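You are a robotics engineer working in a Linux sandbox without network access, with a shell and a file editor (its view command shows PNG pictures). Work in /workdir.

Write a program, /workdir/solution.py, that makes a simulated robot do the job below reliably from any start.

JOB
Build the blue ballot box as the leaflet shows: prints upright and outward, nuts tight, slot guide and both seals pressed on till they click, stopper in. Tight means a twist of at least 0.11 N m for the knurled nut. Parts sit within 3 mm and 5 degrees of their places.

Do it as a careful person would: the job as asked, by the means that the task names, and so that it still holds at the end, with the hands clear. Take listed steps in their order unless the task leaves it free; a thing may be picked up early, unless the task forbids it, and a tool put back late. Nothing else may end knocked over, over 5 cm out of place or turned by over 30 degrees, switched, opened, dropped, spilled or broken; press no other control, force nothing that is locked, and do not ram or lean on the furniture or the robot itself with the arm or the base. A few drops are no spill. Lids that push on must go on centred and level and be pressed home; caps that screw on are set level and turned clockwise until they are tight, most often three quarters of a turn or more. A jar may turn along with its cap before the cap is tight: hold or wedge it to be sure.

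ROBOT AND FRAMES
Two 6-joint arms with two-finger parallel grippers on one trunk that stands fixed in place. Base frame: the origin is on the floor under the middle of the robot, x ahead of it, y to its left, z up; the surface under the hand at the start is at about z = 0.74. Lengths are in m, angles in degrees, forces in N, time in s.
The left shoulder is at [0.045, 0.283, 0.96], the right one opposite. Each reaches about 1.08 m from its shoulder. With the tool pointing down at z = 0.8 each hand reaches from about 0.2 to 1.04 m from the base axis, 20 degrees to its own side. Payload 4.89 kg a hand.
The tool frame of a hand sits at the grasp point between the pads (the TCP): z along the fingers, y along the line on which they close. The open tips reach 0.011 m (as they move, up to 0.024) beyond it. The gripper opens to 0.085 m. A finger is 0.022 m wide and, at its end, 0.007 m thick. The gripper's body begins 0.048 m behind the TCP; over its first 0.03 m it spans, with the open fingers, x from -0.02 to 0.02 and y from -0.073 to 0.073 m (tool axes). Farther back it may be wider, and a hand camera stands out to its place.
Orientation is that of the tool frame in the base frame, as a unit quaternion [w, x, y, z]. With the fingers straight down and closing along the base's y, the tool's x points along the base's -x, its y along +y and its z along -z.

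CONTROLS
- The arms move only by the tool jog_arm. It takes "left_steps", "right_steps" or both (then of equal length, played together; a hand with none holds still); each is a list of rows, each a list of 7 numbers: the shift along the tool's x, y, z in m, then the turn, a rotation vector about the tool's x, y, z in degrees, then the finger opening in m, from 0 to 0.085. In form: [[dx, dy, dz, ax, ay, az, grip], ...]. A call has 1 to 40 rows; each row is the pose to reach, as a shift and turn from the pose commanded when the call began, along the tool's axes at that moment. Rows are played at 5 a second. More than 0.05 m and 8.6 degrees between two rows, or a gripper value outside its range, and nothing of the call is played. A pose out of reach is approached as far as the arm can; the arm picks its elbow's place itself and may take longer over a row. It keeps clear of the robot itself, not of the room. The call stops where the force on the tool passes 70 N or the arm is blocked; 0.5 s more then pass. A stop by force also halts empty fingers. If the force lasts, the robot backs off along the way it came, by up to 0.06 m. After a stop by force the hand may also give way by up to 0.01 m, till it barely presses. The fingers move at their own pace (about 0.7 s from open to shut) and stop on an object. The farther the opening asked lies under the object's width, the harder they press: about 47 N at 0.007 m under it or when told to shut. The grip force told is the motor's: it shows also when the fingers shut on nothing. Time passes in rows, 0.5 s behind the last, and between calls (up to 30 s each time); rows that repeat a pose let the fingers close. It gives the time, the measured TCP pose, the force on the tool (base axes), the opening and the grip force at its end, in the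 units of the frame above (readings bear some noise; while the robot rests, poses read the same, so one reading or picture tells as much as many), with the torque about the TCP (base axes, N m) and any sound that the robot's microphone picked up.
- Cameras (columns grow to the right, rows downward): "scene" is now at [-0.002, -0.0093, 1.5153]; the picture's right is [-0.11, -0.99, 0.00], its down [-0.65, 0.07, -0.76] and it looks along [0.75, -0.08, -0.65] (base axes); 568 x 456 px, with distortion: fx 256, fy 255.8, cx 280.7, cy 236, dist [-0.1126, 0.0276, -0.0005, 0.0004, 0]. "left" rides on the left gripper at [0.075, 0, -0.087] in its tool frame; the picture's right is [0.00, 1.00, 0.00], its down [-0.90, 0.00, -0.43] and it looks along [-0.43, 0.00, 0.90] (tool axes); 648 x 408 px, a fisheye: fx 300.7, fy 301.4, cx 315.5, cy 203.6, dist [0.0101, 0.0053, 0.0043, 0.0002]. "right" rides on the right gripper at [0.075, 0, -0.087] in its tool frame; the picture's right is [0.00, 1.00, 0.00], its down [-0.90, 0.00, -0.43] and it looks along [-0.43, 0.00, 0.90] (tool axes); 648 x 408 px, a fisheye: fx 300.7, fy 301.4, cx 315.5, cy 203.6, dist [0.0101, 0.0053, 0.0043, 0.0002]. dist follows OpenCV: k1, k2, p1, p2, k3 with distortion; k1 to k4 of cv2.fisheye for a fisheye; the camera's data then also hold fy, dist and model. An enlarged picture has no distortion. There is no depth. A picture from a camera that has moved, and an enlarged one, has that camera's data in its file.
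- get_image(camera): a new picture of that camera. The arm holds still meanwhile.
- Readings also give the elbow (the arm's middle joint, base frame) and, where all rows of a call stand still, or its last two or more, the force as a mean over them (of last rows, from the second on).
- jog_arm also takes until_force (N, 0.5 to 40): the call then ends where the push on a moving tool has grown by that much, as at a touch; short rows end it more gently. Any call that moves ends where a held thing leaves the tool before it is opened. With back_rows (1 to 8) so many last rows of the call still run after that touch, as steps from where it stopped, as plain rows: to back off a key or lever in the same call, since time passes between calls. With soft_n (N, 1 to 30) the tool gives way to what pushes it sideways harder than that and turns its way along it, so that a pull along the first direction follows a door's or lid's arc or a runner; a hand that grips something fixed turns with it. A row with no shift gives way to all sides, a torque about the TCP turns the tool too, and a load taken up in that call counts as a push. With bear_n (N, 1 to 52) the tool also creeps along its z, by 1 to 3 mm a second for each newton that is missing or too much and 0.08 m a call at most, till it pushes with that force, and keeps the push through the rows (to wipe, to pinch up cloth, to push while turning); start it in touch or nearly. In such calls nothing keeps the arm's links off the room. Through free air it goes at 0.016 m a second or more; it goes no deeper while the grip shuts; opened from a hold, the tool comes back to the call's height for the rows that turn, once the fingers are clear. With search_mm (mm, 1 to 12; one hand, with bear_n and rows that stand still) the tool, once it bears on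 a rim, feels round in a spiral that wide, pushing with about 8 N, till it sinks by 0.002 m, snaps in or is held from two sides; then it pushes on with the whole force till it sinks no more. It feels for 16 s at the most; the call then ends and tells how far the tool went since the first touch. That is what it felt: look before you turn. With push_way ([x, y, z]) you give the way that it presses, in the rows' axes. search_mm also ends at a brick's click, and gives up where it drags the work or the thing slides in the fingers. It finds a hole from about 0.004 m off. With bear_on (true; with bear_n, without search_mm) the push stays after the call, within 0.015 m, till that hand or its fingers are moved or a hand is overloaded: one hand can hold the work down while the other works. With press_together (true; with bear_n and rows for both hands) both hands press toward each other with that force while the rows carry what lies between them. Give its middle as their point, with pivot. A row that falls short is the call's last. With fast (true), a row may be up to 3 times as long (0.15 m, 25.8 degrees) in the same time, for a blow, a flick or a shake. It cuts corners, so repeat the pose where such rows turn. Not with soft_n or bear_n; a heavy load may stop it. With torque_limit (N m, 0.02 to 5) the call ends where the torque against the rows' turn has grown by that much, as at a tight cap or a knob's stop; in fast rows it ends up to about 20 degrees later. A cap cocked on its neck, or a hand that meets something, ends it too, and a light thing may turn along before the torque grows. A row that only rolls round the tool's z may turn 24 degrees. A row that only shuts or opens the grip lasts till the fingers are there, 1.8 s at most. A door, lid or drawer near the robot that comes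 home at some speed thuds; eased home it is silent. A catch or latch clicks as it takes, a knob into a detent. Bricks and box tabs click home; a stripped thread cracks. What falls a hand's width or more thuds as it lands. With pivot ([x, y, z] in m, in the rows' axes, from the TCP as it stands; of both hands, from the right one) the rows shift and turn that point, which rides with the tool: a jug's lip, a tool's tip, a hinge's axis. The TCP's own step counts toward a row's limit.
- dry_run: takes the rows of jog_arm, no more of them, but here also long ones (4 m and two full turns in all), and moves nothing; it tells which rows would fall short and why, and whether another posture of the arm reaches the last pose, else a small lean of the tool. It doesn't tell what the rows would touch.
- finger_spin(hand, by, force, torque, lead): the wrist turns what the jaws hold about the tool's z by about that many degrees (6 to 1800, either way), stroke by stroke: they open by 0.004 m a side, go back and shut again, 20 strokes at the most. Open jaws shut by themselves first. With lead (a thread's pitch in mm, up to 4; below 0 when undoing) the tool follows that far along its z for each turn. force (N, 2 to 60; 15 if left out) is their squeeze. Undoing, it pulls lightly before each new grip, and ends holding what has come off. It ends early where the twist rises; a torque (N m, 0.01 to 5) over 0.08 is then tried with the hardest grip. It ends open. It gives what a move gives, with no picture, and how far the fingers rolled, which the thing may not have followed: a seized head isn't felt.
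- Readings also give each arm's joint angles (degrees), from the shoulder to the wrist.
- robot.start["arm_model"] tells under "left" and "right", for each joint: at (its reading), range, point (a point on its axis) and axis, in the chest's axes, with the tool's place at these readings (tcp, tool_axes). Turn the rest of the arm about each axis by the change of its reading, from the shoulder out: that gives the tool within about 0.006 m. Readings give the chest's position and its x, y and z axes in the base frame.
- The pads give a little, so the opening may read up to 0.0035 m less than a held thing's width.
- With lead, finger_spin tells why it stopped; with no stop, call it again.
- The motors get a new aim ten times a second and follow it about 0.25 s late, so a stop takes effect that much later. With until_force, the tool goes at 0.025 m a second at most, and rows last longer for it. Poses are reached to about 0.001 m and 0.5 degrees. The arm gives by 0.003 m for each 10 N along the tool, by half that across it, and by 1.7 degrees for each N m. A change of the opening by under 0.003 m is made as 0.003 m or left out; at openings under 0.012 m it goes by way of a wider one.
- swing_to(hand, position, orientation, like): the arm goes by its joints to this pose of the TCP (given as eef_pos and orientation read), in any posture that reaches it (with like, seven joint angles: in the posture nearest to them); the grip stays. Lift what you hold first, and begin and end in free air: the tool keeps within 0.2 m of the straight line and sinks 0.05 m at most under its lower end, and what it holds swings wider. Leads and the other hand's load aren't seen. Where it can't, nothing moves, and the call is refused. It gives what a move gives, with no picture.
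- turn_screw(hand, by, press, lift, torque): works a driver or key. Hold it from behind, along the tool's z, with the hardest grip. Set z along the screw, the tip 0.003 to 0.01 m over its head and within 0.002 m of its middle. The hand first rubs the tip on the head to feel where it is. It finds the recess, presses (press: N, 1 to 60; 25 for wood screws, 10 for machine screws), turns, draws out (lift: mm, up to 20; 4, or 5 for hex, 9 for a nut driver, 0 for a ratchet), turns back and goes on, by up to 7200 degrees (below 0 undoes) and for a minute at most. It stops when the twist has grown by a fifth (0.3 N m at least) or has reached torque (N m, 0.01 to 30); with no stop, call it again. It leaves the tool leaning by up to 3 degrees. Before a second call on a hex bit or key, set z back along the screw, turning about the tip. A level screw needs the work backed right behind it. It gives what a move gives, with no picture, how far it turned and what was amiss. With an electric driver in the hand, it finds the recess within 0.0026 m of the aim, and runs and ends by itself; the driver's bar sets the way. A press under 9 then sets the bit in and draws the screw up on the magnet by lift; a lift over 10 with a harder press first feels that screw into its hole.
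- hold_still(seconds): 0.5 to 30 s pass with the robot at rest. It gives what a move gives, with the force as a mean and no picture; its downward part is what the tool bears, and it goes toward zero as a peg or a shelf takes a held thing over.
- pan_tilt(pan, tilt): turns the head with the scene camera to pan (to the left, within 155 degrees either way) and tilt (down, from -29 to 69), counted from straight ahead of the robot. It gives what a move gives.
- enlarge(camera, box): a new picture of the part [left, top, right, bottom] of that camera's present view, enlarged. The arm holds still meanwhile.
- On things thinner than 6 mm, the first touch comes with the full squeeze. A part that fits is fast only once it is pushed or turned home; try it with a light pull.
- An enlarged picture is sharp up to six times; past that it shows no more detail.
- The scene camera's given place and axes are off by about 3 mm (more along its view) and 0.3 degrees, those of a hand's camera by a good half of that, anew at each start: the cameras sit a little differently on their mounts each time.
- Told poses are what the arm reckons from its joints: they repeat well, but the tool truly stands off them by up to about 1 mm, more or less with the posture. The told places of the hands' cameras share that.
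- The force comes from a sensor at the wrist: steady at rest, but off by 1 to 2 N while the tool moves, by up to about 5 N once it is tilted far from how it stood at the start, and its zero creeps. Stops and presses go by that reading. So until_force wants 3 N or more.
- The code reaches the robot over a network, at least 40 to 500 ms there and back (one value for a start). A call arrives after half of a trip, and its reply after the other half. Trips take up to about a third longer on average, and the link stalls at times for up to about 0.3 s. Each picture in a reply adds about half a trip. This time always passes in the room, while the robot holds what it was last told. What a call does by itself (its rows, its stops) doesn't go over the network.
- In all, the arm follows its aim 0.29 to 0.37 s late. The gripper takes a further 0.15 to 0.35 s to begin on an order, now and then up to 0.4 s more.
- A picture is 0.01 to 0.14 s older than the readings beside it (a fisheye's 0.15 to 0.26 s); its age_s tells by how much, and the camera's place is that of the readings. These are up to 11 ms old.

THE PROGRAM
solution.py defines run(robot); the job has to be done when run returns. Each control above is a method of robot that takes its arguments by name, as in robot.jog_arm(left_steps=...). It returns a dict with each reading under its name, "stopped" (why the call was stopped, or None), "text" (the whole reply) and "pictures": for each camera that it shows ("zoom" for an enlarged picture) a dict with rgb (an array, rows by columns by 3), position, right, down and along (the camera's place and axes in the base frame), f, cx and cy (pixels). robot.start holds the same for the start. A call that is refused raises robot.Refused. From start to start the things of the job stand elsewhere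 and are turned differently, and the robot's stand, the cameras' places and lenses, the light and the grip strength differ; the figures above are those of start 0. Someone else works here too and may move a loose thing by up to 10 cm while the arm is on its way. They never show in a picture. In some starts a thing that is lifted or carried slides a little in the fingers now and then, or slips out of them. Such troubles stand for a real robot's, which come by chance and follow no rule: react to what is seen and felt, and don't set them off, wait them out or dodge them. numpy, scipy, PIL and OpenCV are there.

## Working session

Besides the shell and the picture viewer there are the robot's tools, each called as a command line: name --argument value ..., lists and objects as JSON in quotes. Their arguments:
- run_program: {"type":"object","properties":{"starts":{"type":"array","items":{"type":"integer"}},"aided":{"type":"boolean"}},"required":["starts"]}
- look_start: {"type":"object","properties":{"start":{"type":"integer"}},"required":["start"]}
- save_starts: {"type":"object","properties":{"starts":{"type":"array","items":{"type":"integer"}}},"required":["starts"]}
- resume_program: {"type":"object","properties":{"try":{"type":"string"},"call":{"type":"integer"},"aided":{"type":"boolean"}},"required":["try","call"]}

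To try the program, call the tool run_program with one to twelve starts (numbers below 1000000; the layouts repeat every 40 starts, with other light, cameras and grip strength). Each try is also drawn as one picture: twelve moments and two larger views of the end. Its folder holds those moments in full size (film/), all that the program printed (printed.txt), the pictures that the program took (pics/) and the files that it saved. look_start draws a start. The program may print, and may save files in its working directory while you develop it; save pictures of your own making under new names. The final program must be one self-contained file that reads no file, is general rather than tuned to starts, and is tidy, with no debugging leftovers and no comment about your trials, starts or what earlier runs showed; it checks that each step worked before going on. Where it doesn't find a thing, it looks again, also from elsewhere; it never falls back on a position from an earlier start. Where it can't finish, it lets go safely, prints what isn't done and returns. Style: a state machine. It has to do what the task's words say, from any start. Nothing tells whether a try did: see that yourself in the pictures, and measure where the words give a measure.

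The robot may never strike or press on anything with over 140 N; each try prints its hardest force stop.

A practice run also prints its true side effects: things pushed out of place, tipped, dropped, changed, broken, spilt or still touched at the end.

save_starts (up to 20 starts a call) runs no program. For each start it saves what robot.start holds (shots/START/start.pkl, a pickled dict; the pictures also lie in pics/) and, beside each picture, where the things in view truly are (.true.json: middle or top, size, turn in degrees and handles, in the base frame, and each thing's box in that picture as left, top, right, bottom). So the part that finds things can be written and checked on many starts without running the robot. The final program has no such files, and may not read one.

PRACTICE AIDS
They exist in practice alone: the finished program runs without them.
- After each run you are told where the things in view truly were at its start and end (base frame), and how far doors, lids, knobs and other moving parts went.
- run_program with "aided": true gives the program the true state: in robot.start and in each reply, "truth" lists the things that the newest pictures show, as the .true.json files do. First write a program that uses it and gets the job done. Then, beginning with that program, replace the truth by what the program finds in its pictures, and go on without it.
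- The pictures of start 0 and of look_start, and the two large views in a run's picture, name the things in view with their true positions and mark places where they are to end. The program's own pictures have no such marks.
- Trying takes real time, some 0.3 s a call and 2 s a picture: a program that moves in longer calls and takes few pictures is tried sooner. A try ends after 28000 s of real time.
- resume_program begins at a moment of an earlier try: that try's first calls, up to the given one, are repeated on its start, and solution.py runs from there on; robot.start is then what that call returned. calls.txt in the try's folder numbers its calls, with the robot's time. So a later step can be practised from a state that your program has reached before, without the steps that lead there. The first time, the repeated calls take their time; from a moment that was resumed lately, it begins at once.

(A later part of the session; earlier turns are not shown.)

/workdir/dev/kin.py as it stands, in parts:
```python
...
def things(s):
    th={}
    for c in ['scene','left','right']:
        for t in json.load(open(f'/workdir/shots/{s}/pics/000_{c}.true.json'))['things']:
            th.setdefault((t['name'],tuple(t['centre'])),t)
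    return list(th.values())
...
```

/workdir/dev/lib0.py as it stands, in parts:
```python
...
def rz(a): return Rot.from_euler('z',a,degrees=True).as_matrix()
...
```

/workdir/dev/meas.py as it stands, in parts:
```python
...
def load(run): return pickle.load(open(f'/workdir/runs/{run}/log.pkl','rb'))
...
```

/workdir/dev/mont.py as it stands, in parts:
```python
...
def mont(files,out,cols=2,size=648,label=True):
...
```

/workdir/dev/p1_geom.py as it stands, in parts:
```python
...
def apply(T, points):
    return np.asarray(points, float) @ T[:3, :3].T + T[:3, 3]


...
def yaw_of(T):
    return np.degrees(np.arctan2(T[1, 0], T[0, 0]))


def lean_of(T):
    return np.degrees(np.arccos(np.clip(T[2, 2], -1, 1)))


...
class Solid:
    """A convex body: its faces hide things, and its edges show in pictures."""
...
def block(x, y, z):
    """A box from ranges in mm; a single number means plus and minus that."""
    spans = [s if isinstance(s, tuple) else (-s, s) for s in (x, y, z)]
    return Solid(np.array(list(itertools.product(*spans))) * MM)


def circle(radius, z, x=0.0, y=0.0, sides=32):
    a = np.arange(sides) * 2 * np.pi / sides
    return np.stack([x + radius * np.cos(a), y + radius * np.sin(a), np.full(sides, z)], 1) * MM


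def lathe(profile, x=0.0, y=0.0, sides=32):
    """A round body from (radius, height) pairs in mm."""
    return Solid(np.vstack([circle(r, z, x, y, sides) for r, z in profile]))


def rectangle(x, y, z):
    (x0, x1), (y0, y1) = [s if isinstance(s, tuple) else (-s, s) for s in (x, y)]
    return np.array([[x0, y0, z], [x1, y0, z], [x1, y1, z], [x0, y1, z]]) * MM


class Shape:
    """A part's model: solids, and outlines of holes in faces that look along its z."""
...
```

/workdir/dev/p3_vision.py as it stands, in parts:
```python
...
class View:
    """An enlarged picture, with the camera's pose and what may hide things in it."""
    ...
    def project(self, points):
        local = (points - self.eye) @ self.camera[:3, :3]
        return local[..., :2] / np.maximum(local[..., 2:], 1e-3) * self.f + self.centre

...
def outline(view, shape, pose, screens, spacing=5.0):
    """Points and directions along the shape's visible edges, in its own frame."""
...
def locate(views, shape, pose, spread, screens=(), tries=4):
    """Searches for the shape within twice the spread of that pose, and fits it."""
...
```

```bash
cd /workdir && cat dev/p1_geom.py && cat dev/p3_vision.py
```

```text
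"""Builds the blue ballot box with two arms and their hand cameras.

The right hand fits every part. The left hand fetches the panels and passes them over.
Parts are found by colour or shape, then measured by fitting their edges in enlarged pictures.
Poses are 4 x 4 matrices in the base frame; lengths are in m, angles in degrees.
"""
import itertools

import cv2
import numpy as np
from scipy.spatial import ConvexHull
from scipy.spatial.transform import Rotation

# ---------------------------------------------------------------- poses

MM = 0.001
TABLE = 0.74
UP = np.array([0.0, 0.0, 1.0])


def at(x=0.0, y=0.0, z=0.0):
    T = np.eye(4)
    T[:3, 3] = x, y, z
    return T


def turned(rotvec):
    T = np.eye(4)
    T[:3, :3] = cv2.Rodrigues(np.radians(np.asarray(rotvec, float)))[0]
    return T


def rx(angle):
    return turned([angle, 0, 0])


def ry(angle):
    return turned([0, angle, 0])


def rz(angle):
    return turned([0, 0, angle])


def inv(T):
    out = np.eye(4)
    out[:3, :3] = T[:3, :3].T
    out[:3, 3] = -T[:3, :3].T @ T[:3, 3]
    return out


def apply(T, points):
    return np.asarray(points, float) @ T[:3, :3].T + T[:3, 3]


def norm(v):
    return np.linalg.norm(v, axis=-1)


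def unit(v):
    return v / np.maximum(norm(v), 1e-12)[..., None]


def rotvec_of(T):
    return Rotation.from_matrix(T[:3, :3]).as_rotvec(degrees=True)


def nudge(step):
    """The pose made of a shift (first three numbers) and a rotation vector (last three)."""
    return at(*step[:3]) @ turned(step[3:])


def yaw_of(T):
    return np.degrees(np.arctan2(T[1, 0], T[0, 0]))


def lean_of(T):
    return np.degrees(np.arccos(np.clip(T[2, 2], -1, 1)))


def apart(A, B):
    return norm(A[:3, 3] - B[:3, 3])


def wrap(angle, period=360.0):
    return (angle + period / 2) % period - period / 2


DOWN = ry(180)


def pointing(yaw, tilt=0.0):
    """A tool that points down, then swung by tilt away from its camera's side."""
    return rz(yaw) @ ry(-tilt) @ DOWN


# ---------------------------------------------------------------- solids

class Solid:
    """A convex body: its faces hide things, and its edges show in pictures."""

    def __init__(self, points):
        self.points = np.asarray(points, float)
        hull = ConvexHull(self.points)
        normals = hull.equations[:, :3]
        edges = [(*np.delete(hull.simplices[i], k), i, j)
                 for i, near in enumerate(hull.neighbors) for k, j in enumerate(near)
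                 if j > i and normals[i] @ normals[j] < 1 - 1e-7]
        a, b, i, j = np.array(edges).T
        self.a, self.b, self.n1, self.n2 = self.points[a], self.points[b], normals[i], normals[j]
        self.planes = np.unique(np.round(hull.equations, 7), axis=0)
        self.low, self.high = self.points.min(0), self.points.max(0)

    def edges(self, eye):
        """Ends and outward directions of the outline and the sharp creases seen from eye."""
        f1 = ((eye - self.a) * self.n1).sum(1) > 0
        f2 = ((eye - self.a) * self.n2).sum(1) > 0
        seen = (f1 != f2) | (f1 & f2 & ((self.n1 * self.n2).sum(1) < 0.8))
        return self.a[seen], self.b[seen], unit(self.n1 + self.n2)[seen]

    def hides(self, points, eye, grow):
        """Which sight lines from points to eye pass through the body grown by that much."""
        start = points @ self.planes[:, :3].T + self.planes[:, 3] - grow
        end = self.planes[:, :3] @ eye + self.planes[:, 3] - grow
        rise = end - start
        cross = -start / np.where(np.abs(rise) < 1e-12, 1e-12, rise)
        enter = np.where(rise < 0, cross, 0).max(1).clip(0)
        leave = np.where(rise >= 0, cross, 1).min(1).clip(None, 1)
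        return enter < leave


def block(x, y, z):
    """A box from ranges in mm; a single number means plus and minus that."""
    spans = [s if isinstance(s, tuple) else (-s, s) for s in (x, y, z)]
    return Solid(np.array(list(itertools.product(*spans))) * MM)


def circle(radius, z, x=0.0, y=0.0, sides=32):
    a = np.arange(sides) * 2 * np.pi / sides
    return np.stack([x + radius * np.cos(a), y + radius * np.sin(a), np.full(sides, z)], 1) * MM


def lathe(profile, x=0.0, y=0.0, sides=32):
    """A round body from (radius, height) pairs in mm."""
    return Solid(np.vstack([circle(r, z, x, y, sides) for r, z in profile]))


def rectangle(x, y, z):
    (x0, x1), (y0, y1) = [s if isinstance(s, tuple) else (-s, s) for s in (x, y)]
    return np.array([[x0, y0, z], [x1, y0, z], [x1, y1, z], [x0, y1, z]]) * MM


class Shape:
    """A part's model: solids, and outlines of holes in faces that look along its z."""

    def __init__(self, solids, holes=(), bulk=None):
        self.solids, self.holes = list(solids), list(holes)
        self.points = np.vstack([s.points for s in self.solids])
        self.low, self.high = self.points.min(0), self.points.max(0)
        self.corners = np.array(list(itertools.product(*zip(self.low, self.high))))
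        bulk = bulk or self.solids
        self.middles = np.array([(s.low + s.high) / 2 for s in bulk])
        self.halves = np.array([(s.high - s.low) / 2 for s in bulk])

    def boxes(self, pose):
        """Its bulk as rows of middle, half sizes and axes."""
        axes = np.tile(pose[:3, :3].T.ravel(), (len(self.middles), 1))
        return np.hstack([apply(pose, self.middles), self.halves, axes])


def clearance(first, second):
    """The gap between two sets of boxes, capped at 5 cm; negative where they overlap."""
    if not len(first) or not len(second):
        return 0.05
    reach = [np.abs(s[:, 6:].reshape(-1, 3, 3) * s[:, 3:6, None]).sum(1) for s in (first, second)]
    spread = np.abs(first[:, None, :3] - second[None, :, :3]) - reach[0][:, None] - reach[1][None]
    i, j = np.nonzero(spread.max(2) < 0.05)
    if not len(i):
        return 0.05
    a, b = first[i], second[j]
    A, B = a[:, 6:].reshape(-1, 3, 3), b[:, 6:].reshape(-1, 3, 3)
    crosses = np.cross(A[:, :, None], B[:, None]).reshape(-1, 9, 3)
    crosses = np.where(norm(crosses)[..., None] > 1e-3, unit(crosses), A[:, :1])
    axes = np.concatenate([A, B, crosses], 1)
    gaps = (np.abs(axes @ (b[:, :3] - a[:, :3])[..., None])
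            - np.abs(axes @ A.transpose(0, 2, 1)) @ a[:, 3:6, None]
            - np.abs(axes @ B.transpose(0, 2, 1)) @ b[:, 3:6, None])
    return float(min(0.05, gaps.max(1).min()))


# ---------------------------------------------------------------- pictures

class View:
    """An enlarged picture, with the camera's pose and what may hide things in it."""

    def __init__(self, picture, camera):
        self.rgb = picture["rgb"].astype(np.float32)
        self.smooth = cv2.GaussianBlur(self.rgb, (0, 0), 0.8)
        self.f = picture["f"]
        self.centre = np.array([picture["cx"], picture["cy"]])
        self.size = np.array(self.rgb.shape[1::-1])
        self.camera = camera
        self.screens = []
        self.fields = {}
        grain = (self.rgb - self.smooth)[::3, ::3]
        self.faint = max(0.9, 0.6 * float(np.median(norm(grain))))

    @property
    def eye(self):
        return self.camera[:3, 3]

    def project(self, points):
        local = (points - self.eye) @ self.camera[:3, :3]
        return local[..., :2] / np.maximum(local[..., 2:], 1e-3) * self.f + self.centre

    def inside(self, uv, border=0):
        return ((uv >= border) & (uv <= self.size - 1 - border)).all(-1)

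    def on_level(self, uv, z):
        """Where the sight lines through these pixels meet the height z."""
        flat = (np.asarray(uv, float) - self.centre) / self.f
        rays = np.concatenate([flat, np.ones_like(flat[..., :1])], -1) @ self.camera[:3, :3].T
        return self.eye + rays * (z - self.eye[2]) / rays[..., 2:]

    def pixel(self, point):
        """The size of a pixel at that point."""
        return float((point - self.eye) @ self.camera[:3, 2]) / self.f

    def hidden(self, points, screens, grow):
        out = np.zeros(len(points), bool)
        for shape, pose in screens:
            back = inv(pose)
            local, eye = apply(back, points), apply(back, self.eye)
            for solid in shape.solids:
                out |= solid.hides(local, eye, grow)
        return out

    def edge_field(self, blur):
        """Strength and direction of the edges, as a doubled angle, spread over blur pixels."""
        if 0 not in self.fields:
            gx = cv2.Sobel(self.smooth, cv2.CV_32F, 1, 0) / 8
            gy = cv2.Sobel(self.smooth, cv2.CV_32F, 0, 1) / 8
            xx, yy, xy = (gx * gx).sum(2), (gy * gy).sum(2), (gx * gy).sum(2)
            self.fields[0] = np.dstack([xx - yy, 2 * xy]) / (xx + yy + (3 * self.faint) ** 2)[..., None]
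        blur = max(1, round(blur))
        if blur not in self.fields:
            self.fields[blur] = cv2.GaussianBlur(self.fields[0], (0, 0), blur)
        return self.fields[blur]


def sample(image, uv):
    """The image's values at pixel places given as rows by columns by 2."""
    uv = uv.astype(np.float32)
    return cv2.remap(image, uv[..., 0], uv[..., 1], cv2.INTER_LINEAR)


def outline(view, shape, pose, screens, spacing=5.0):
    """Points and directions along the shape's visible edges, in its own frame."""
    eye = apply(inv(pose), view.eye)
    pieces = [s.edges(eye)[:2] for s in shape.solids]
    pieces += [(h, np.roll(h, -1, 0)) for h in shape.holes if eye[2] > h[0, 2]]
    a, b = (np.vstack(p) for p in zip(*pieces))
    length = norm(view.project(apply(pose, a)) - view.project(apply(pose, b))).clip(0, 3000)
    ends = np.cumsum(length)
    marks = np.arange(spacing / 2, ends[-1], spacing)
    k = np.searchsorted(ends, marks)
    points = b[k] - (b - a)[k] * ((ends[k] - marks) / length[k])[:, None]
    ways = unit(b - a)[k]
    keep = view.inside(view.project(apply(pose, points)), 4)
    points, ways = points[keep], ways[keep]
    placed = apply(pose, points)
    keep = ~view.hidden(placed, [(shape, pose)], -0.05 * MM)
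    keep &= ~view.hidden(placed, view.screens + list(screens), 0.7 * MM)
    return points[keep], ways[keep]


def across(view, pose, points, ways):
    """Pixel places of edge points, and the directions across the edges there."""
    uv = view.project(apply(pose, points))
    along = unit(view.project(apply(pose, points + ways * 1e-4)) - uv)
    return uv, along[:, ::-1] * [1, -1]


def edge_offsets(view, uv, normals, reach):
    """How far along each normal the likeliest edge lies; nan where there is none."""
    steps = np.arange(-np.ceil(reach) - 2, np.ceil(reach) + 2.1, 0.5)
    line = uv[:, None] + normals[:, None] * steps[:, None]
    side = (normals[:, ::-1] * [1, -1])[:, None]
    profile = sum(sample(view.smooth, line + side * k) for k in (-2, -1, 0, 1, 2)) / 5
    slope = norm(profile[:, 4:] - profile[:, :-4]) / 2
    slope[~view.inside(line[:, 2:-2], 3)] = 0
    before, here, after = slope[:, :-2], slope[:, 1:-1], slope[:, 2:]
    steps = steps[3:-3]
    peak = (here >= before) & (here > after) & (here > view.faint) & (before * after > 0)
    merit = peak * np.sqrt(here) * np.exp(-(steps / reach) ** 2)
    rows, k = np.arange(len(uv)), merit.argmax(1)
    bend = (before - 2 * here + after)[rows, k]
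    fine = 0.25 * (before - after)[rows, k] / np.minimum(bend, -1e-6)
    return np.where(peak[rows, k], steps[k] + fine, np.nan)


def refine(views, shape, pose, spread, screens=(), reach=6.0, prior=None):
    """Fits the shape's pose to the edges; also gives the share of its edges that were seen.

    spread tells how far the pose may be from the prior, along and about the shape's axes.
    """
    prior = pose if prior is None else prior
    spread = np.asarray(spread, float)
    probes = np.array([nudge(s) for s in np.diag([1e-5] * 3 + [5e-3] * 3)])
    share = 0.0
    for span in (reach, reach, 0.7 * reach, 0.5 * reach, 2.5, 2.0, 2.0):
        span = max(span, 2.0)
        found, total = [], 0
        for view in views:
            points, ways = outline(view, shape, pose, screens)
            if len(points):
                uv, normals = across(view, pose, points, ways)
                offset = edge_offsets(view, uv, normals, span)
                ok = np.isfinite(offset)
                found.append((view, points[ok], normals[ok], uv[ok] + normals[ok] * offset[ok, None]))
                total += len(points)
        if sum(len(f[1]) for f in found) < 8:
            return pose, 0.0

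        def misses(T):
            return np.concatenate([((v.project(apply(T, p)) - goal) * n).sum(1) for v, p, n, goal in found])

        for _ in range(3):
            miss = misses(pose)
            slope = np.stack([(misses(pose @ P) - miss) for P in probes], 1) / ([1e-5] * 3 + [5e-3] * 3)
            weight = 1 / (1 + (miss / (0.3 * span)) ** 2) ** 2 * min(1.0, 150 / len(miss))
            off = inv(prior) @ pose
            drift = np.concatenate([off[:3, 3], rotvec_of(off)]) / spread
            J = slope * spread
            step = np.linalg.solve(J.T @ (J * weight[:, None]) + np.eye(6), -J.T @ (weight * miss) - drift)
            pose = pose @ nudge(step * spread)
        share = float((np.abs(misses(pose)) < 1.0).sum()) / max(total, 30)
    return pose, share


def rank(view, shape, poses, screens, blur):
    """Scores poses that lie near each other by how well the edges follow the shape."""
    middle = poses[len(poses) // 2]
    points, ways = outline(view, shape, middle, screens)
    if not len(points):
        return np.zeros(len(poses))
    pick = np.linspace(0, len(points) - 1, min(len(points), 250)).astype(int)
    points, ways = points[pick], ways[pick]
    turn, shift = poses[:, :3, :3].transpose(0, 2, 1), poses[:, None, :3, 3]
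    uv = view.project(points @ turn + shift)
    u, v = np.moveaxis(unit(view.project((points + ways * 1e-4) @ turn + shift) - uv), -1, 0)
    field = sample(view.edge_field(blur), uv)
    return (field[..., 0] * (v * v - u * u) - field[..., 1] * 2 * u * v).mean(1)


def locate(views, shape, pose, spread, screens=(), tries=4):
    """Searches for the shape within twice the spread of that pose, and fits it."""
    spread = np.asarray(spread, float)
    view = views[0]
    points = outline(view, shape, pose, screens)[0]
    if not len(points):
        return pose, 0.0
    uv = view.project(apply(pose, points))
    travel = np.array([np.percentile(norm(view.project(apply(pose @ nudge(2 * s), points)) - uv), 80)
                       for s in np.diag(spread)])
    pitch = 3.0
    while np.prod(2 * np.round(travel / pitch) + 1) > 5000:
        pitch *= 1.1
    axes = [np.linspace(-2 * s, 2 * s, 2 * n + 1) if n else [0.0]
            for s, n in zip(spread, np.round(travel / pitch).astype(int))]
    steps = np.array(list(itertools.product(*axes)))
    poses = np.tile(np.eye(4), (len(steps), 1, 1))
    poses[:, :3, :3] = Rotation.from_rotvec(steps[:, 3:], degrees=True).as_matrix()
    poses[:, :3, 3] = steps[:, :3]
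    poses = pose @ poses
    score = rank(view, shape, poses, screens, pitch / 2)
    cells = steps / (2 * spread) * travel / pitch
    fits = []
    while len(fits) < tries and np.isfinite(score.max()):
        k = score.argmax()
        fits.append(refine([view], shape, poses[k], spread, screens, 1.2 * pitch, pose))
        score[np.abs(cells - cells[k]).max(1) < 1.6] = -np.inf
    best = max(fits, key=lambda fit: fit[1])
    return refine(views, shape, best[0], spread, screens, 4.0, pose) if len(views) > 1 else best
```

```bash
cd /workdir && cat dev/lib0.py dev/kin.py dev/meas.py dev/mont.py; cat dev/e5.py
```

```text
import numpy as np, pickle
from scipy.spatial.transform import Rotation as Rot
def rz(a): return Rot.from_euler('z',a,degrees=True).as_matrix()
def ry(a): return Rot.from_euler('y',a,degrees=True).as_matrix()
def rx(a): return Rot.from_euler('x',a,degrees=True).as_matrix()
DOWN=np.diag([-1.,1,-1])
def ori(yaw=0,tilt=0,roll=0):
    "tilt>0: fingers point outward (+x at yaw 0), camera beneath"
    return rz(yaw)@ry(-tilt)@rx(roll)@DOWN
CAM=np.array([0.075,0,-0.087]); CAMZ=np.array([-0.43,0,0.9028])
class Bot:
    def __init__(s,robot):
        s.r=robot; s.last=robot.start; s.grip={}; s.n=0; s.log=[]
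        s.state=dict(robot.start)
        for h in('left','right'): s.grip[h]=min(0.085,s.state[h+'_finger_gap'])
    def take(s,r):
        s.state.update({k:v for k,v in r.items()}); s.last=r; return r
    def pose(s,h):
        q=s.state[h+'_orientation']
        return np.array(s.state[h+'_eef_pos']),Rot.from_quat([q[1],q[2],q[3],q[0]]).as_matrix()
    def rows(s,h,p,R,grip=None,step=0.04,astep=8.0):
        p0,R0=s.pose(h)
        if R is None: R=R0
        d=R0.T@(np.array(p)-p0); w=Rot.from_matrix(R0.T@R).as_rotvec(degrees=True)
        n=int(max(1,np.ceil(np.linalg.norm(d)/step),np.ceil(np.linalg.norm(w)/astep)))
        if grip is not None: s.grip[h]=grip
        return [[*map(float,d*k/n),*map(float,w*k/n),s.grip[h]] for k in range(1,n+1)]
    def go(s,h,p,R=None,grip=None,step=0.04,verbose=False,**kw):
        rows=s.rows(h,p,R,grip,step)
        r=s.take(s.r.jog_arm(**{h+'_steps':rows[:40]},**kw))
        pp,RR=s.pose(h)
        print('go',h,np.round(p,4),'err',np.round((pp-p)*1000,1),'stop',r['stopped'],'F',r.get(h+'_contact_force'),'gap',r.get(h+'_finger_gap'))
        if verbose: print(r['text'])
        return r
    def camgo(s,h,target,R,dist,**kw):
        "camera axis on target"
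        p=np.array(target)-R@(CAM+CAMZ*dist)
        return s.go(h,p,R,**kw)
    def pic(s,h,name=None):
        r=s.r.get_image(camera=h); p=r['pictures'][h]; s.keep(h,p,name); return p
    def zoom(s,h,box,name=None):
        r=s.r.enlarge(camera=h,box=[int(b) for b in box]); p=r['pictures']['zoom']; s.keep(h,p,name); return p
    def keep(s,h,p,name):
        p=dict(p); p['hand']=h; p['name']=name
        if h!='scene': p['tcp']=s.pose(h)
        s.log.append(p)
    def dump(s): pickle.dump(s.log,open('log.pkl','wb'))
def project(p,X):
    import cv2
    X=np.atleast_2d(X)-p['position']; c=np.stack([X@p['right'],X@p['down'],X@p['along']],1)
    if p.get('model')=='fisheye':
        r=np.hypot(c[:,0],c[:,1]); th=np.arctan2(r,c[:,2]); k=p['dist']
        td=th*(1+k[0]*th**2+k[1]*th**4+k[2]*th**6+k[3]*th**8)
        return np.stack([p['cx']+p['f']*td*c[:,0]/r,p['cy']+p['fy']*td*c[:,1]/r],1)
    x,y=c[:,0]/c[:,2],c[:,1]/c[:,2]
    if 'dist' in p:
        k=p['dist']; r2=x*x+y*y; g=1+k[0]*r2+k[1]*r2*r2+k[4]*r2**3
        x,y=x*g+2*k[2]*x*y+k[3]*(r2+2*x*x),y*g+k[2]*(r2+2*y*y)+2*k[3]*x*y
    return np.stack([p['cx']+p['f']*x,p['cy']+p.get('fy',p['f'])*y],1)
import numpy as np, json
from lib0 import *
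def stretch(h,p,R):
    sy=0.42 if h=='left' else -0.42
    z=R[:,2]; W=np.array(p)-0.242*z-np.array([0.06,sy,0.96])
    d=np.hypot(W[0],W[1]); a=np.arctan2(W[1],W[0])+np.sign(sy)*np.arcsin(0.134/d)
    r=np.array([np.cos(a),np.sin(a),0]); zr,zz=z@r,z[2]; n=np.hypot(zr,zz)
    a6=np.array([-zz,zr])/n
    w=np.array([W@r,W[2]])-0.1*a6
    return np.linalg.norm(w)
def things(s):
    th={}
    for c in ['scene','left','right']:
        for t in json.load(open(f'/workdir/shots/{s}/pics/000_{c}.true.json'))['things']:
            th.setdefault((t['name'],tuple(t['centre'])),t)
    return list(th.values())
if __name__=='__main__':
  for s in range(40):
    T=things(s); out=[]
    for t in [t for t in T if t['name']=='printed panel']:
        yaw=t['yaw']; c=np.array(t['centre']); u=rz(yaw)@[1,0,0]
        row=[]
        for off,tilt,roll in[(0,0,0),(0.025,0,0),(0.06,0,0),(0.06,30,0),(0.06,45,0),(0.07,60,0),(0.06,0,4),(0.06,30,4)]:
            p=c-off*u; p[2]=0.857+0.03
            R=rz(yaw)@rx(roll)@ry(-tilt)@DOWN
            row.append(int(1000*(stretch('left',p,R)-0.817)))
        out.append(row)
    t=[t for t in T if 'top' in t['name']][0]; p=np.array(t['handles'][0])+[0,0,0.015]
    b=T[0]
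    print(s,out,'top',int(1000*(stretch('right',p,DOWN)-0.817)),t['yaw'])
import pickle,numpy as np,cv2
np.set_printoptions(precision=4,suppress=True,linewidth=200)
def load(run): return pickle.load(open(f'/workdir/runs/{run}/log.pkl','rb'))
def ray(p,u,v):
    d=p['right']*(u-p['cx'])/p['f']+p['down']*(v-p['cy'])/p['f']+p['along']; return d/np.linalg.norm(d)
def onz(p,u,v,z):
    d=ray(p,u,v); return p['position']+d*(z-p['position'][2])/d[2]
def ortho(p,c,yaw,z,w,h,res=0.0002,grid=0.01):
    from lib0 import project,rz
    xs=np.arange(-w/2,w/2,res); ys=np.arange(h/2,-h/2,-res)
    X,Y=np.meshgrid(xs,ys); P=np.stack([X,Y,0*X],-1).reshape(-1,3)@rz(yaw).T+[c[0],c[1],z]
    uv=project(p,P).reshape(*X.shape,2).astype(np.float32)
    im=cv2.remap(p['rgb'][...,::-1].copy(),uv[...,0],uv[...,1],cv2.INTER_LINEAR)
    im=np.clip(im*1.6,0,255).astype(np.uint8)
    for x in np.arange(-np.floor(w/2/grid),np.floor(w/2/grid)+1)*grid:
        u=int(round((x+w/2)/res)); 
        for y in np.arange(-np.floor(h/2/grid),np.floor(h/2/grid)+1)*grid:
            v=int(round((h/2-y)/res)); cv2.drawMarker(im,(u,v),(0,0,255) if abs(x)<1e-6 or abs(y)<1e-6 else (0,255,0),cv2.MARKER_CROSS,4)
    return im
import sys,cv2,numpy as np
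def mont(files,out,cols=2,size=648,label=True):
    ims=[]
    for f in files:
        im=cv2.imread(f) if isinstance(f,str) else f
        k=size/max(im.shape[:2]); im=cv2.resize(im,None,fx=k,fy=k,interpolation=cv2.INTER_AREA if k<1 else cv2.INTER_CUBIC)
        if label and isinstance(f,str): cv2.putText(im,f.split('/')[-1],(3,14),0,0.5,(0,255,0),1)
        ims.append(im)
    H=max(i.shape[0] for i in ims); W=max(i.shape[1] for i in ims)
    ims=[cv2.copyMakeBorder(i,0,H-i.shape[0],0,W-i.shape[1],0) for i in ims]
    while len(ims)%cols: ims.append(ims[0]*0)
    cv2.imwrite(out,np.vstack([np.hstack(ims[i:i+cols]) for i in range(0,len(ims),cols)]))
if __name__=='__main__':
    mont(sys.argv[4:],sys.argv[1],int(sys.argv[2]),int(sys.argv[3]))
def run(robot):
    b=Bot(robot)
    h='left'
    def L(x,y,z): return rz(-83)@[x,y,0]+np.array([0.918,0.1665,z])
    R=ori(-83,30)
    b.go(h,L(-0.12,-0.06,0.95),R,grip=0.0)
    b.go(h,L(-0.11,-0.06,0.769),R)
    b.go(h,L(-0.075,-0.06,0.769),R,step=0.003,until_force=25); print(b.last['text'][:200])
    b.go(h,L(-0.11,-0.06,0.78),R)
    b.go(h,L(-0.12,-0.06,0.95),R)
    def L(x,y,z): return rz(-79)@[x,y,0]+np.array([0.714,0.1715,z])
    R=ori(-79,30)
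    b.go(h,L(-0.15,0,0.95),R)
    b.go(h,L(-0.145,0,0.769),R)
    b.go(h,L(-0.11,0,0.769),R,step=0.003,until_force=25); print(b.last['text'][:200])
    b.go(h,L(-0.145,0,0.78),R)
    b.go(h,L(-0.15,0,0.95),R)
```

View /workdir/start0/pics/000_scene.png

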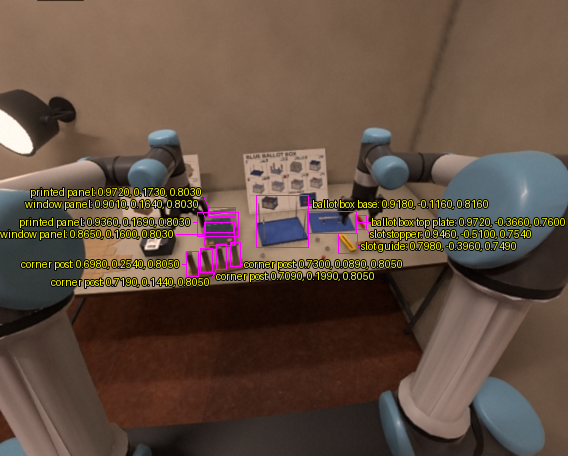

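```bash
cd /workdir && ls runs/004_start0 runs/004_start0/pics; python3 - <<'E'
import pickle,numpy as np,json
np.set_printoptions(precision=4,suppress=True,linewidth=200)
s=pickle.load(open('shots/0/start.pkl','rb'))
for k,v in s.items():
    if k=='pictures':
        for c,p in v.items(): print(c,{a:(b.shape if a=='rgb' else b) for a,b in p.items()})
    elif k=='text': print(k,v[:1500])
    else: print(k,json.dumps(v) if k=='arm_model' else v)
import sys; sys.path.insert(0,'dev')
from kin import things
for t in things(0): print(t)
E
```

```text
runs/004_start0:
calls.txt
film
film.png
log.pkl
pics
printed.txt
solution.py

runs/004_start0/pics:
000_left.json
000_left.png
000_right.json
000_right.png
000_scene.json
000_scene.png
004_zoom.json
004_zoom.png
007_zoom.json
007_zoom.png
009_zoom.json
009_zoom.png
012_zoom.json
012_zoom.png
016_zoom.json
016_zoom.png
018_zoom.json
018_zoom.png
021_zoom.json
021_zoom.png
025_zoom.json
025_zoom.png
028_zoom.json
028_zoom.png
032_right.json
032_right.png
033_zoom.json
033_zoom.png
037_zoom.json
037_zoom.png
041_zoom.json
041_zoom.png
044_zoom.json
044_zoom.png
stopped None
text clock: 0.0
left_eef_pos: [0.6767, 0.2169, 1.0066]
left_orientation: [-0.001, 0.0, 1.0, 0.0]
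left_contact_force: [0.0, 0.0, 0.0]
left_wrist_torque: [0.0, 0.0, 0.0]
left_finger_gap: 0.0851
left_grasp_force: 0.1
left_joint angles: [6.3, 21.9, 0.0, 83.8, 105.6, 90.0, 6.3]
left_elbow: [0.2161, 0.3958, 1.354]
right_eef_pos: [0.6429, -0.3424, 0.9984]
right_orientation: [0.0, -0.001, 1.0, 0.0]
right_contact_force: [0.0, 0.0, 0.0]
right_wrist_torque: [0.0, 0.0, 0.0]
right_finger_gap: 0.0851
right_grasp_force: 0.0
right_joint angles: [-5.6, 14.1, 0.0, 95.6, 109.7, 90.0, -5.6]
right_elbow: [0.1641, -0.423, 1.3721]
chest position: [0.0001, -0.0001, 0.96]
chest axes: [[1.0, 0.0004, 0.0], [-0.0004, 1.0, 0.0], [0.0, 0.0, 1.0]]
head pan, tilt: [-6.3, 40.7]
clock 0.0
left_eef_pos [0.6767, 0.2169, 1.0066]
left_orientation [-0.001, 0.0, 1.0, 0.0]
left_contact_force [0.0, 0.0, 0.0]
left_wrist_torque [0.0, 0.0, 0.0]
left_finger_gap 0.0851
left_grasp_force 0.1
left_joint angles [6.3, 21.9, 0.0, 83.8, 105.6, 90.0, 6.3]
left_elbow [0.2161, 0.3958, 1.354]
right_eef_pos [0.6429, -0.3424, 0.9984]
right_orientation [0.0, -0.001, 1.0, 0.0]
right_contact_force [0.0, 0.0, 0.0]
right_wrist_torque [0.0, 0.0, 0.0]
right_finger_gap 0.0851
right_grasp_force 0.0
right_joint angles [-5.6, 14.1, 0.0, 95.6, 109.7, 90.0, -5.6]
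right_elbow [0.1641, -0.423, 1.3721]
chest position [0.0001, -0.0001, 0.96]
chest axes [[1.0, 0.0004, 0.0], [-0.0004, 1.0, 0.0], [0.0, 0.0, 1.0]]
head pan, tilt [-6.3, 40.7]
scene {'position': array([-0.002 , -0.0093,  1.5153]), 'right': array([-0.1091, -0.994 ,  0.    ]), 'down': array([-0.6477,  0.0711, -0.7585]), 'along': array([ 0.754 , -0.0827, -0.6516]), 'f': 256.0, 'cx': 280.7, 'cy': 236.0, 'fy': 255.8, 'dist': array([-0.1126,  0.0276, -0.0005,  0.0004,  0.    ]), 'model': 'radial', 'age_s': 0.021, 'rgb': (456, 568, 3)}
right {'position': array([ 0.5688, -0.3432,  1.0862]), 'right': array([-0.    ,  1.    , -0.0011]), 'down': array([0.9022, 0.0004, 0.4313]), 'along': array([ 0.4313, -0.0009, -0.9022]), 'f': 300.7, 'cx': 315.5, 'cy': 203.6, 'fy': 301.4, 'dist': array([0.0101, 0.0053, 0.0043, 0.0002]), 'model': 'fisheye', 'age_s': 0.23, 'rgb': (408, 648, 3)}
left {'position': array([0.6012, 0.2166, 1.0925]), 'right': array([ 0.0005,  1.    , -0.001 ]), 'down': array([0.9028, 0.    , 0.43  ]), 'along': array([ 0.43  , -0.0011, -0.9028]), 'f': 300.7, 'cx': 315.5, 'cy': 203.6, 'fy': 301.4, 'dist': array([0.0101, 0.0053, 0.0043, 0.0002]), 'model': 'fisheye', 'age_s': 0.212, 'rgb': (408, 648, 3)}
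arm_model {"left": {"at": [6.34, 21.88, 0.0, 83.77, 105.57, 90.02, 6.34], "range": [[-170.0, 170.0], [-95.0, 112.0], [0.0, 0.0], [2.0, 164.0], [-66.0, 273.0], [-170.0, 170.0], [-175.0, 175.0]], "point": [[0.06, 0.42, 0.0], [0.0448, 0.2828, 0.0], [0.0448, 0.2828, 0.0], [0.2166, 0.3956, 0.3944], [0.5918, 0.3539, 0.2887], [0.5778, 0.2277, 0.2887], [0.677, 0.2167, 0.1885]], "axis": [[0.0, 0.0, -1.0], [0.1104, 0.9939, 0.0], [0.0, 0.0, 0.0], [0.1104, 0.9939, 0.0], [-0.1104, -0.9939, 0.0], [0.9939, -0.1104, -0.0015], [0.0014, -0.0004, 1.0]], "slides": [false, false, false, false, false, false, false], "tcp": [0.6768, 0.2167, 0.0465], "tool_axes": [[-1.0, 0.0, 0.0014], [0.0, 1.0, 0.0004], [-0.0014, 0.0004, -1.0]]}, "right": {"at": [-5.62, 14.06, 0.0, 95.61, 109.69, 89.99, -5.65], "range": [[-170.0, 170.0], [-95.0, 112.0], [0.0, 0.0], [2.0, 164.0], [-66.0, 273.0], [-170.0, 170.0], [-175.0, 175.0]], "point": [[0.06, -0.42, 0.0], [0.0735, -0.2827, 0.0], [0.0735, -0.2827, 0.0], [0.1635, -0.4231, 0.4123], [0.5308, -0.4593, 0.2803], [0.5432, -0.3329, 0.2803], [0.6428, -0.3426, 0.1803]], "axis": [[0.0, 0.0, 1.0], [0.0978, 0.9952, 0.0], [0.0, 0.0, 0.0], [0.0978, 0.9952, 0.0], [-0.0978, -0.9952, 0.0], [-0.9952, 0.0978, -0.0002], [0.0002, 0.0002, -1.0]], "slides": [false, false, false, false, false, false, false], "tcp": [0.6428, -0.3426, 0.0382], "tool_axes": [[-1.0, -0.0006, -0.0002], [-0.0006, 1.0, 0.0002], [0.0002, 0.0002, -1.0]]}}
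{'name': 'ballot box base', 'centre': [0.918, -0.116, 0.816], 'size': [0.211, 0.161, 0.152], 'yaw': -83.0, 'tilt': 0, 'foot_top_z': [0.74, 0.892], 'box': [256, 195, 308, 247]}
{'name': 'corner post', 'centre': [0.698, 0.254, 0.805], 'size': [0.022, 0.022, 0.11], 'yaw': -79.0, 'tilt': 0, 'foot_top_z': [0.75, 0.86], 'box': [186, 251, 198, 276]}
{'name': 'corner post', 'centre': [0.709, 0.199, 0.805], 'size': [0.022, 0.022, 0.11], 'yaw': -79.0, 'tilt': 0, 'foot_top_z': [0.75, 0.86], 'box': [200, 248, 212, 272]}
{'name': 'corner post', 'centre': [0.719, 0.144, 0.805], 'size': [0.022, 0.022, 0.11], 'yaw': -79.0, 'tilt': 0, 'foot_top_z': [0.75, 0.86], 'box': [216, 244, 226, 269]}
{'name': 'corner post', 'centre': [0.73, 0.089, 0.805], 'size': [0.022, 0.022, 0.11], 'yaw': -79.0, 'tilt': 0, 'foot_top_z': [0.75, 0.86], 'box': [230, 242, 240, 266]}
{'name': 'window panel', 'centre': [0.865, 0.16, 0.803], 'size': [0.116, 0.003, 0.109], 'yaw': -83.0, 'tilt': 0, 'foot_top_z': [0.748, 0.857], 'box': [204, 222, 234, 245]}
{'name': 'window panel', 'centre': [0.901, 0.164, 0.803], 'size': [0.116, 0.003, 0.109], 'yaw': -83.0, 'tilt': 0, 'foot_top_z': [0.748, 0.857], 'box': [205, 217, 233, 232]}
{'name': 'printed panel', 'centre': [0.936, 0.169, 0.803], 'size': [0.166, 0.003, 0.109], 'yaw': -83.0, 'tilt': 0, 'foot_top_z': [0.748, 0.857], 'box': [197, 212, 238, 236]}
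{'name': 'printed panel', 'centre': [0.972, 0.173, 0.803], 'size': [0.166, 0.003, 0.109], 'yaw': -83.0, 'tilt': 0, 'foot_top_z': [0.748, 0.857], 'box': [208, 207, 235, 216]}
{'name': 'ballot box top plate', 'centre': [0.972, -0.366, 0.76], 'size': [0.211, 0.161, 0.041], 'yaw': 89.0, 'tilt': 0, 'foot_top_z': [0.74, 0.781], 'handles': [[0.958, -0.366, 0.774]], 'box': [307, 211, 356, 233]}
{'name': 'slot stopper', 'centre': [0.946, -0.51, 0.754], 'size': [0.1, 0.018, 0.028], 'yaw': 1.0, 'tilt': 0, 'foot_top_z': [0.74, 0.768], 'box': [355, 215, 366, 229]}
{'name': 'slot guide', 'centre': [0.798, -0.396, 0.749], 'size': [0.11, 0.028, 0.019], 'yaw': -167.0, 'tilt': 0, 'foot_top_z': [0.74, 0.759], 'box': [338, 233, 357, 253]}
{'name': 'knurled nut', 'centre': [0.768, -0.02, 0.747], 'size': [0.02, 0.02, 0.014], 'yaw': -22.0, 'tilt': 0, 'foot_top_z': [0.74, 0.754]}
{'name': 'red seal', 'centre': [0.724, -0.271, 0.748], 'size': [0.016, 0.016, 0.017], 'yaw': 46.0, 'tilt': 0, 'foot_top_z': [0.74, 0.757]}
{'name': 'knurled nut', 'centre': [0.838, -0.272, 0.747], 'size': [0.02, 0.02, 0.014], 'yaw': 56.0, 'tilt': 0, 'foot_top_z': [0.74, 0.754]}
{'name': 'red seal', 'centre': [0.847, -0.533, 0.748], 'size': [0.016, 0.016, 0.017], 'yaw': -142.0, 'tilt': 0, 'foot_top_z': [0.74, 0.757]}
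```

```bash
cd /workdir && python3 dev/mont.py tmp/a.png 4 420 runs/004_start0/pics/{004,007,009,012,016,018,021,025,028,037,041,044}_zoom.png && python3 - <<'E'
import cv2,numpy as np
im=cv2.imread('/workdir/tmp/a.png'); cv2.imwrite('/workdir/tmp/a.png',np.clip(im*1.35,0,255).astype(np.uint8))
E
```

```text
(no output)
```

View /workdir/tmp/a.png

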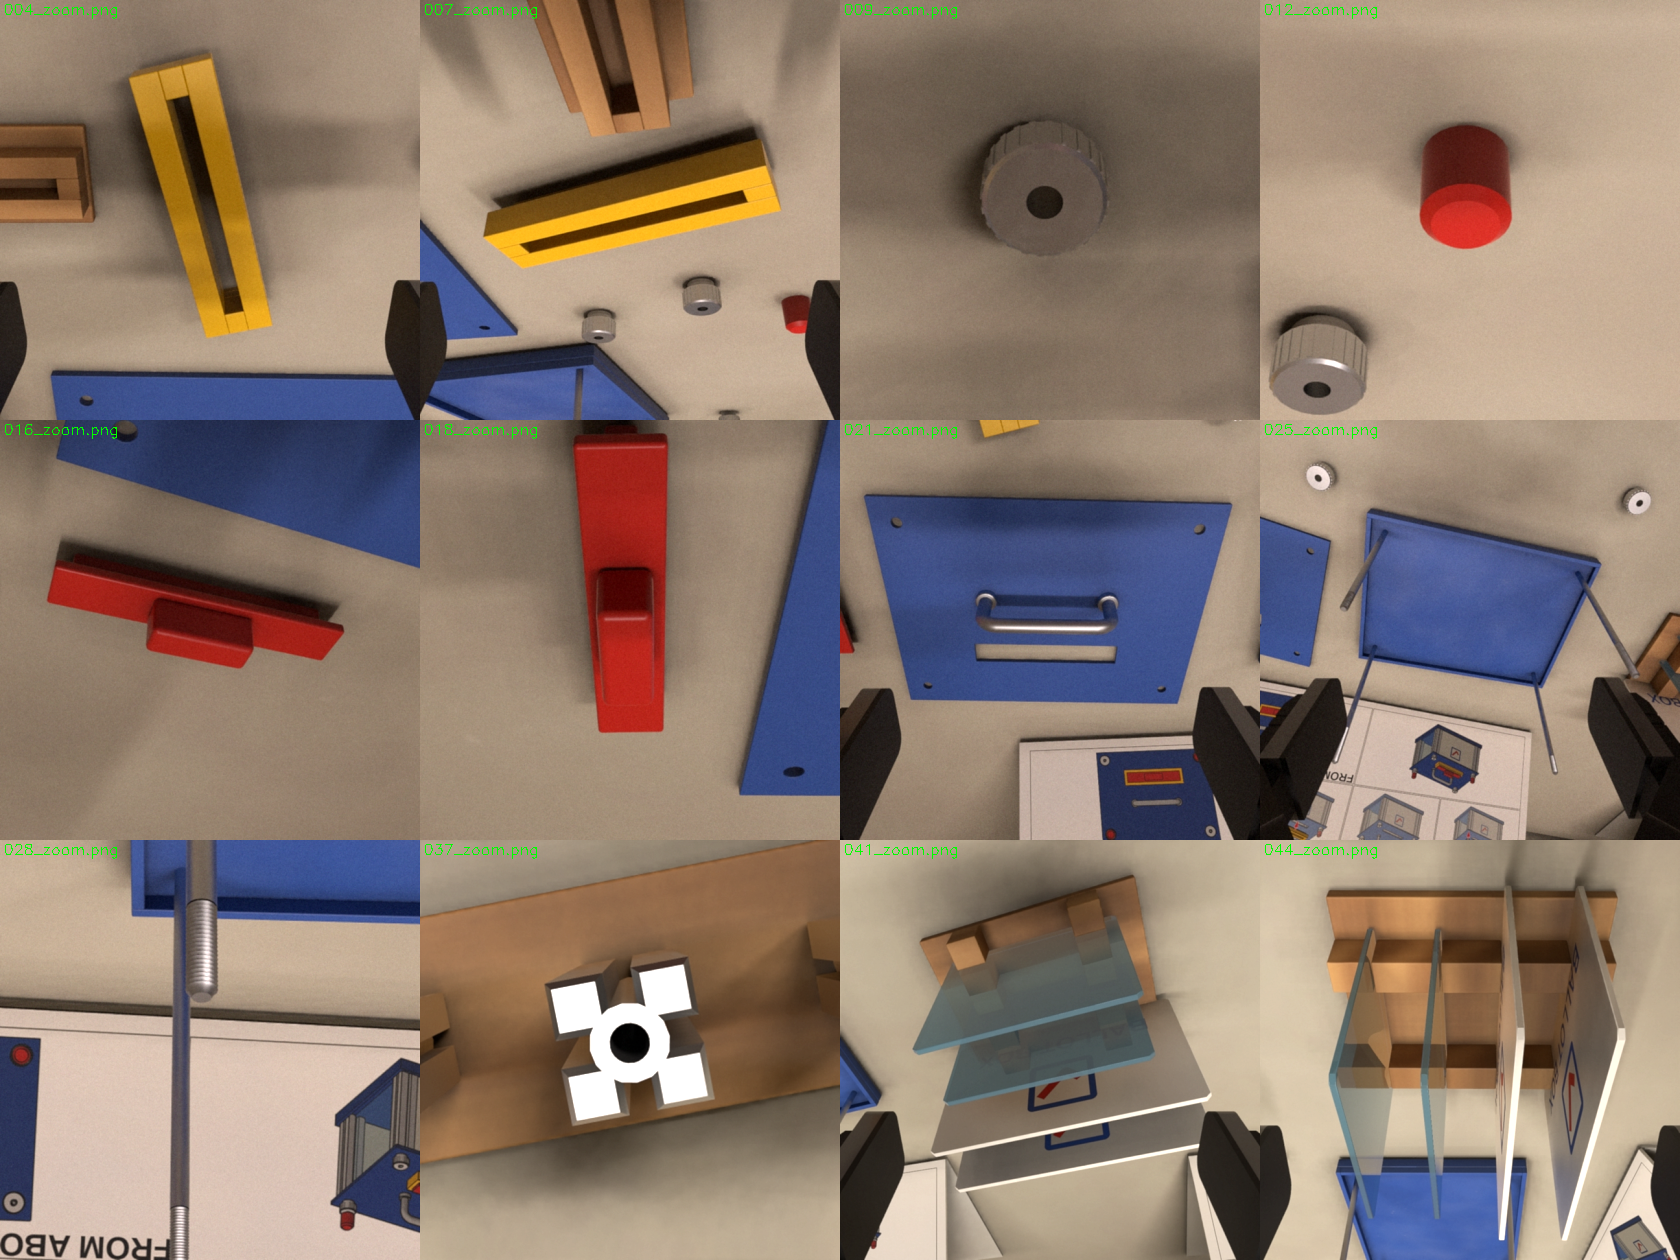

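```bash
cd /workdir && cat > dev/p2_shapes.py <<'E'

# ---------------------------------------------------------------- the parts, in mm from their feet

FLOOR, ROD_TIP, POST_HIGH, PANEL_HIGH, PLATE = 8.0, 152.0, 110.0, 109.0, 4.0
SIGNS = [(1, 1), (-1, 1), (-1, -1), (1, -1)]
CORNERS = [(90 * i, 65 * j) for i, j in SIGNS]
SLOT_Y = -32.0

RODS = [lathe([(2.5, FLOOR), (2.5, ROD_TIP - 2), (1.5, ROD_TIP)], x, y, 16) for x, y in CORNERS]
BASE = Shape([block(105.5, 80.5, (0, 14))] + RODS, [rectangle(102.5, 77.5, 14)])


def post_block(i, j):
    return Solid(np.vstack([rectangle((2 * i, 11 * i), (2 * j, 11 * j), z) for z in (0, POST_HIGH - 2)]
                           + [rectangle((3.5 * i, 11 * i), (3.5 * j, 11 * j), POST_HIGH)]))


POST = Shape([post_block(i, j) for i, j in SIGNS], [circle(3, POST_HIGH)], [block(11, 11, (0, POST_HIGH))])


def panel(half):
    rim = [(half - 2, 0), (half, 2), (half, PANEL_HIGH - 2), (half - 2, PANEL_HIGH)]
    return Shape([Solid(np.array([(i * x, y, z) for x, z in rim for i in (-1, 1) for y in (-1.5, 1.5)]) * MM)])


WINDOW, PRINTED = panel(58), panel(83)
TOP = Shape([block(105.5, 80.5, (0, PLATE))],
            [circle(3.25, PLATE, x, y) for x, y in CORNERS] + [rectangle(50.5, (SLOT_Y - 8, SLOT_Y + 8), PLATE)])
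NUT = Shape([lathe([(10, 4), (10, 14)]), lathe([(7, 0), (7, 4)])], [circle(2.5, 14)])
SEAL = Shape([lathe([(8, 0), (8, 15), (6, 17)])])
GUIDE = Shape([block(55, 14, (9, 19)), block(50, 7.5, (0, 9))], [rectangle(45, 4.5, 19)])
STOPPER = Shape([block(50, 9, (12, 16)), block(16, 5, (16, 28)), block(44, 4, (0, 12))])
E
cat > dev/tools.py <<'E'
import pickle,sys,numpy as np,cv2,time
np.set_printoptions(precision=4,suppress=True,linewidth=200)
import glob
for f in sorted(glob.glob('/workdir/dev/p[0-9]_*.py')): exec(compile(open(f).read(),f,'exec'))
def load(run,name='log.pkl'): return pickle.load(open(glob.glob(f'/workdir/runs/{run}*/{name}')[0],'rb'))
def told(p):
    T=np.eye(4); R=np.stack([p['right'],p['down'],p['along']],1); u,s,v=np.linalg.svd(R); T[:3,:3]=u@v; T[:3,3]=p['position']; return T
def draw(view,items,gain=1.4,scale=1,crop=None,pad=25):
    im=np.clip(view.rgb[...,::-1]*gain,0,255).astype(np.uint8)
    uvs=[view.project(apply(T,outline(view,s,T,[(a,b) for a,b in items if b is not T],spacing=6.0/scale)[0])) for s,T in items]
    o=np.zeros(2)
    if crop and len(np.vstack(uvs)):
        a=np.vstack(uvs); o=np.maximum(a.min(0)-pad,0).astype(int); h=(a.max(0)+pad).astype(int); im=im[o[1]:h[1],o[0]:h[0]]
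    im=cv2.resize(im,None,fx=scale,fy=scale,interpolation=cv2.INTER_CUBIC)
    for uv in uvs:
        for u,v in (uv-o+0.5)*scale-0.5: cv2.circle(im,(int(u*16),int(v*16)),12,(0,255,0),-1,cv2.LINE_AA,4)
    return im
def show(T): return '%.4f %.4f %.4f yaw %.2f lean %.2f'%(*T[:3,3],yaw_of(T),lean_of(T))
sys.path.insert(0,'/workdir/dev')
from mont import mont
from kin import things
E
cat > tmp/t1.py <<'E'
exec(open('/workdir/dev/tools.py').read())
L=load('004')
for i,p in enumerate(L): print(i,p['name'],p['hand'],round(p['f']))
V=[View(p,told(p)) for p in L if p.get('model')!='fisheye']
sp=[.002,.002,.002,.3,.3,1.5]
jobs=[(0,GUIDE,at(.798,-.396,.74)@rz(-167)),(1,GUIDE,at(.798,-.396,.74)@rz(-167)),(2,NUT,at(.838,-.272,.74)),(3,SEAL,at(.724,-.271,.74)),
(4,STOPPER,at(.946,-.51,.74)@rz(1)),(5,STOPPER,at(.946,-.51,.74)@rz(1)),(6,TOP,at(.972,-.366,.74)@rz(89)),(7,BASE,at(.918,-.116,.74)@rz(-83))]
ims=[]
for i,s,T in jobs:
    t=time.time(); P,sh=locate([V[i]],s,T,sp); print(i,show(P),round(sh,2),round(time.time()-t,2))
    ims.append(draw(V[i],[(s,P)],crop=True))
mont(ims,'/workdir/tmp/a.png',4,480)
E
python3 tmp/t1.py
```

```text
0 guide right 808
1 guide right 808
2 nut right 1767
3 seal right 1767
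4 stopper right 1019
5 stopper right 1343
6 top right 658
7 base right 543
8 rod right 1767
9 leaflet right 301
10 leaflet right 760
11 post left 1767
12 rack left 658
13 rack left 808
0 0.7983 -0.3983 0.7392 yaw -166.74 lean 0.10 0.54 0.41
1 0.8006 -0.3956 0.7390 yaw -166.85 lean 0.34 0.56 0.27
2 0.8403 -0.2748 0.7343 yaw 0.32 lean 0.05 0.61 0.23
3 0.7240 -0.2732 0.7397 yaw 0.29 lean 0.15 0.91 0.19
4 0.9435 -0.5093 0.7387 yaw 1.16 lean 0.03 0.44 0.36
5 0.9478 -0.5126 0.7358 yaw 0.92 lean 0.21 0.72 0.27
6 0.9715 -0.3696 0.7395 yaw 88.82 lean 0.28 0.99 0.24
7 0.9194 -0.1190 0.7410 yaw -82.86 lean 0.30 0.79 0.29
```

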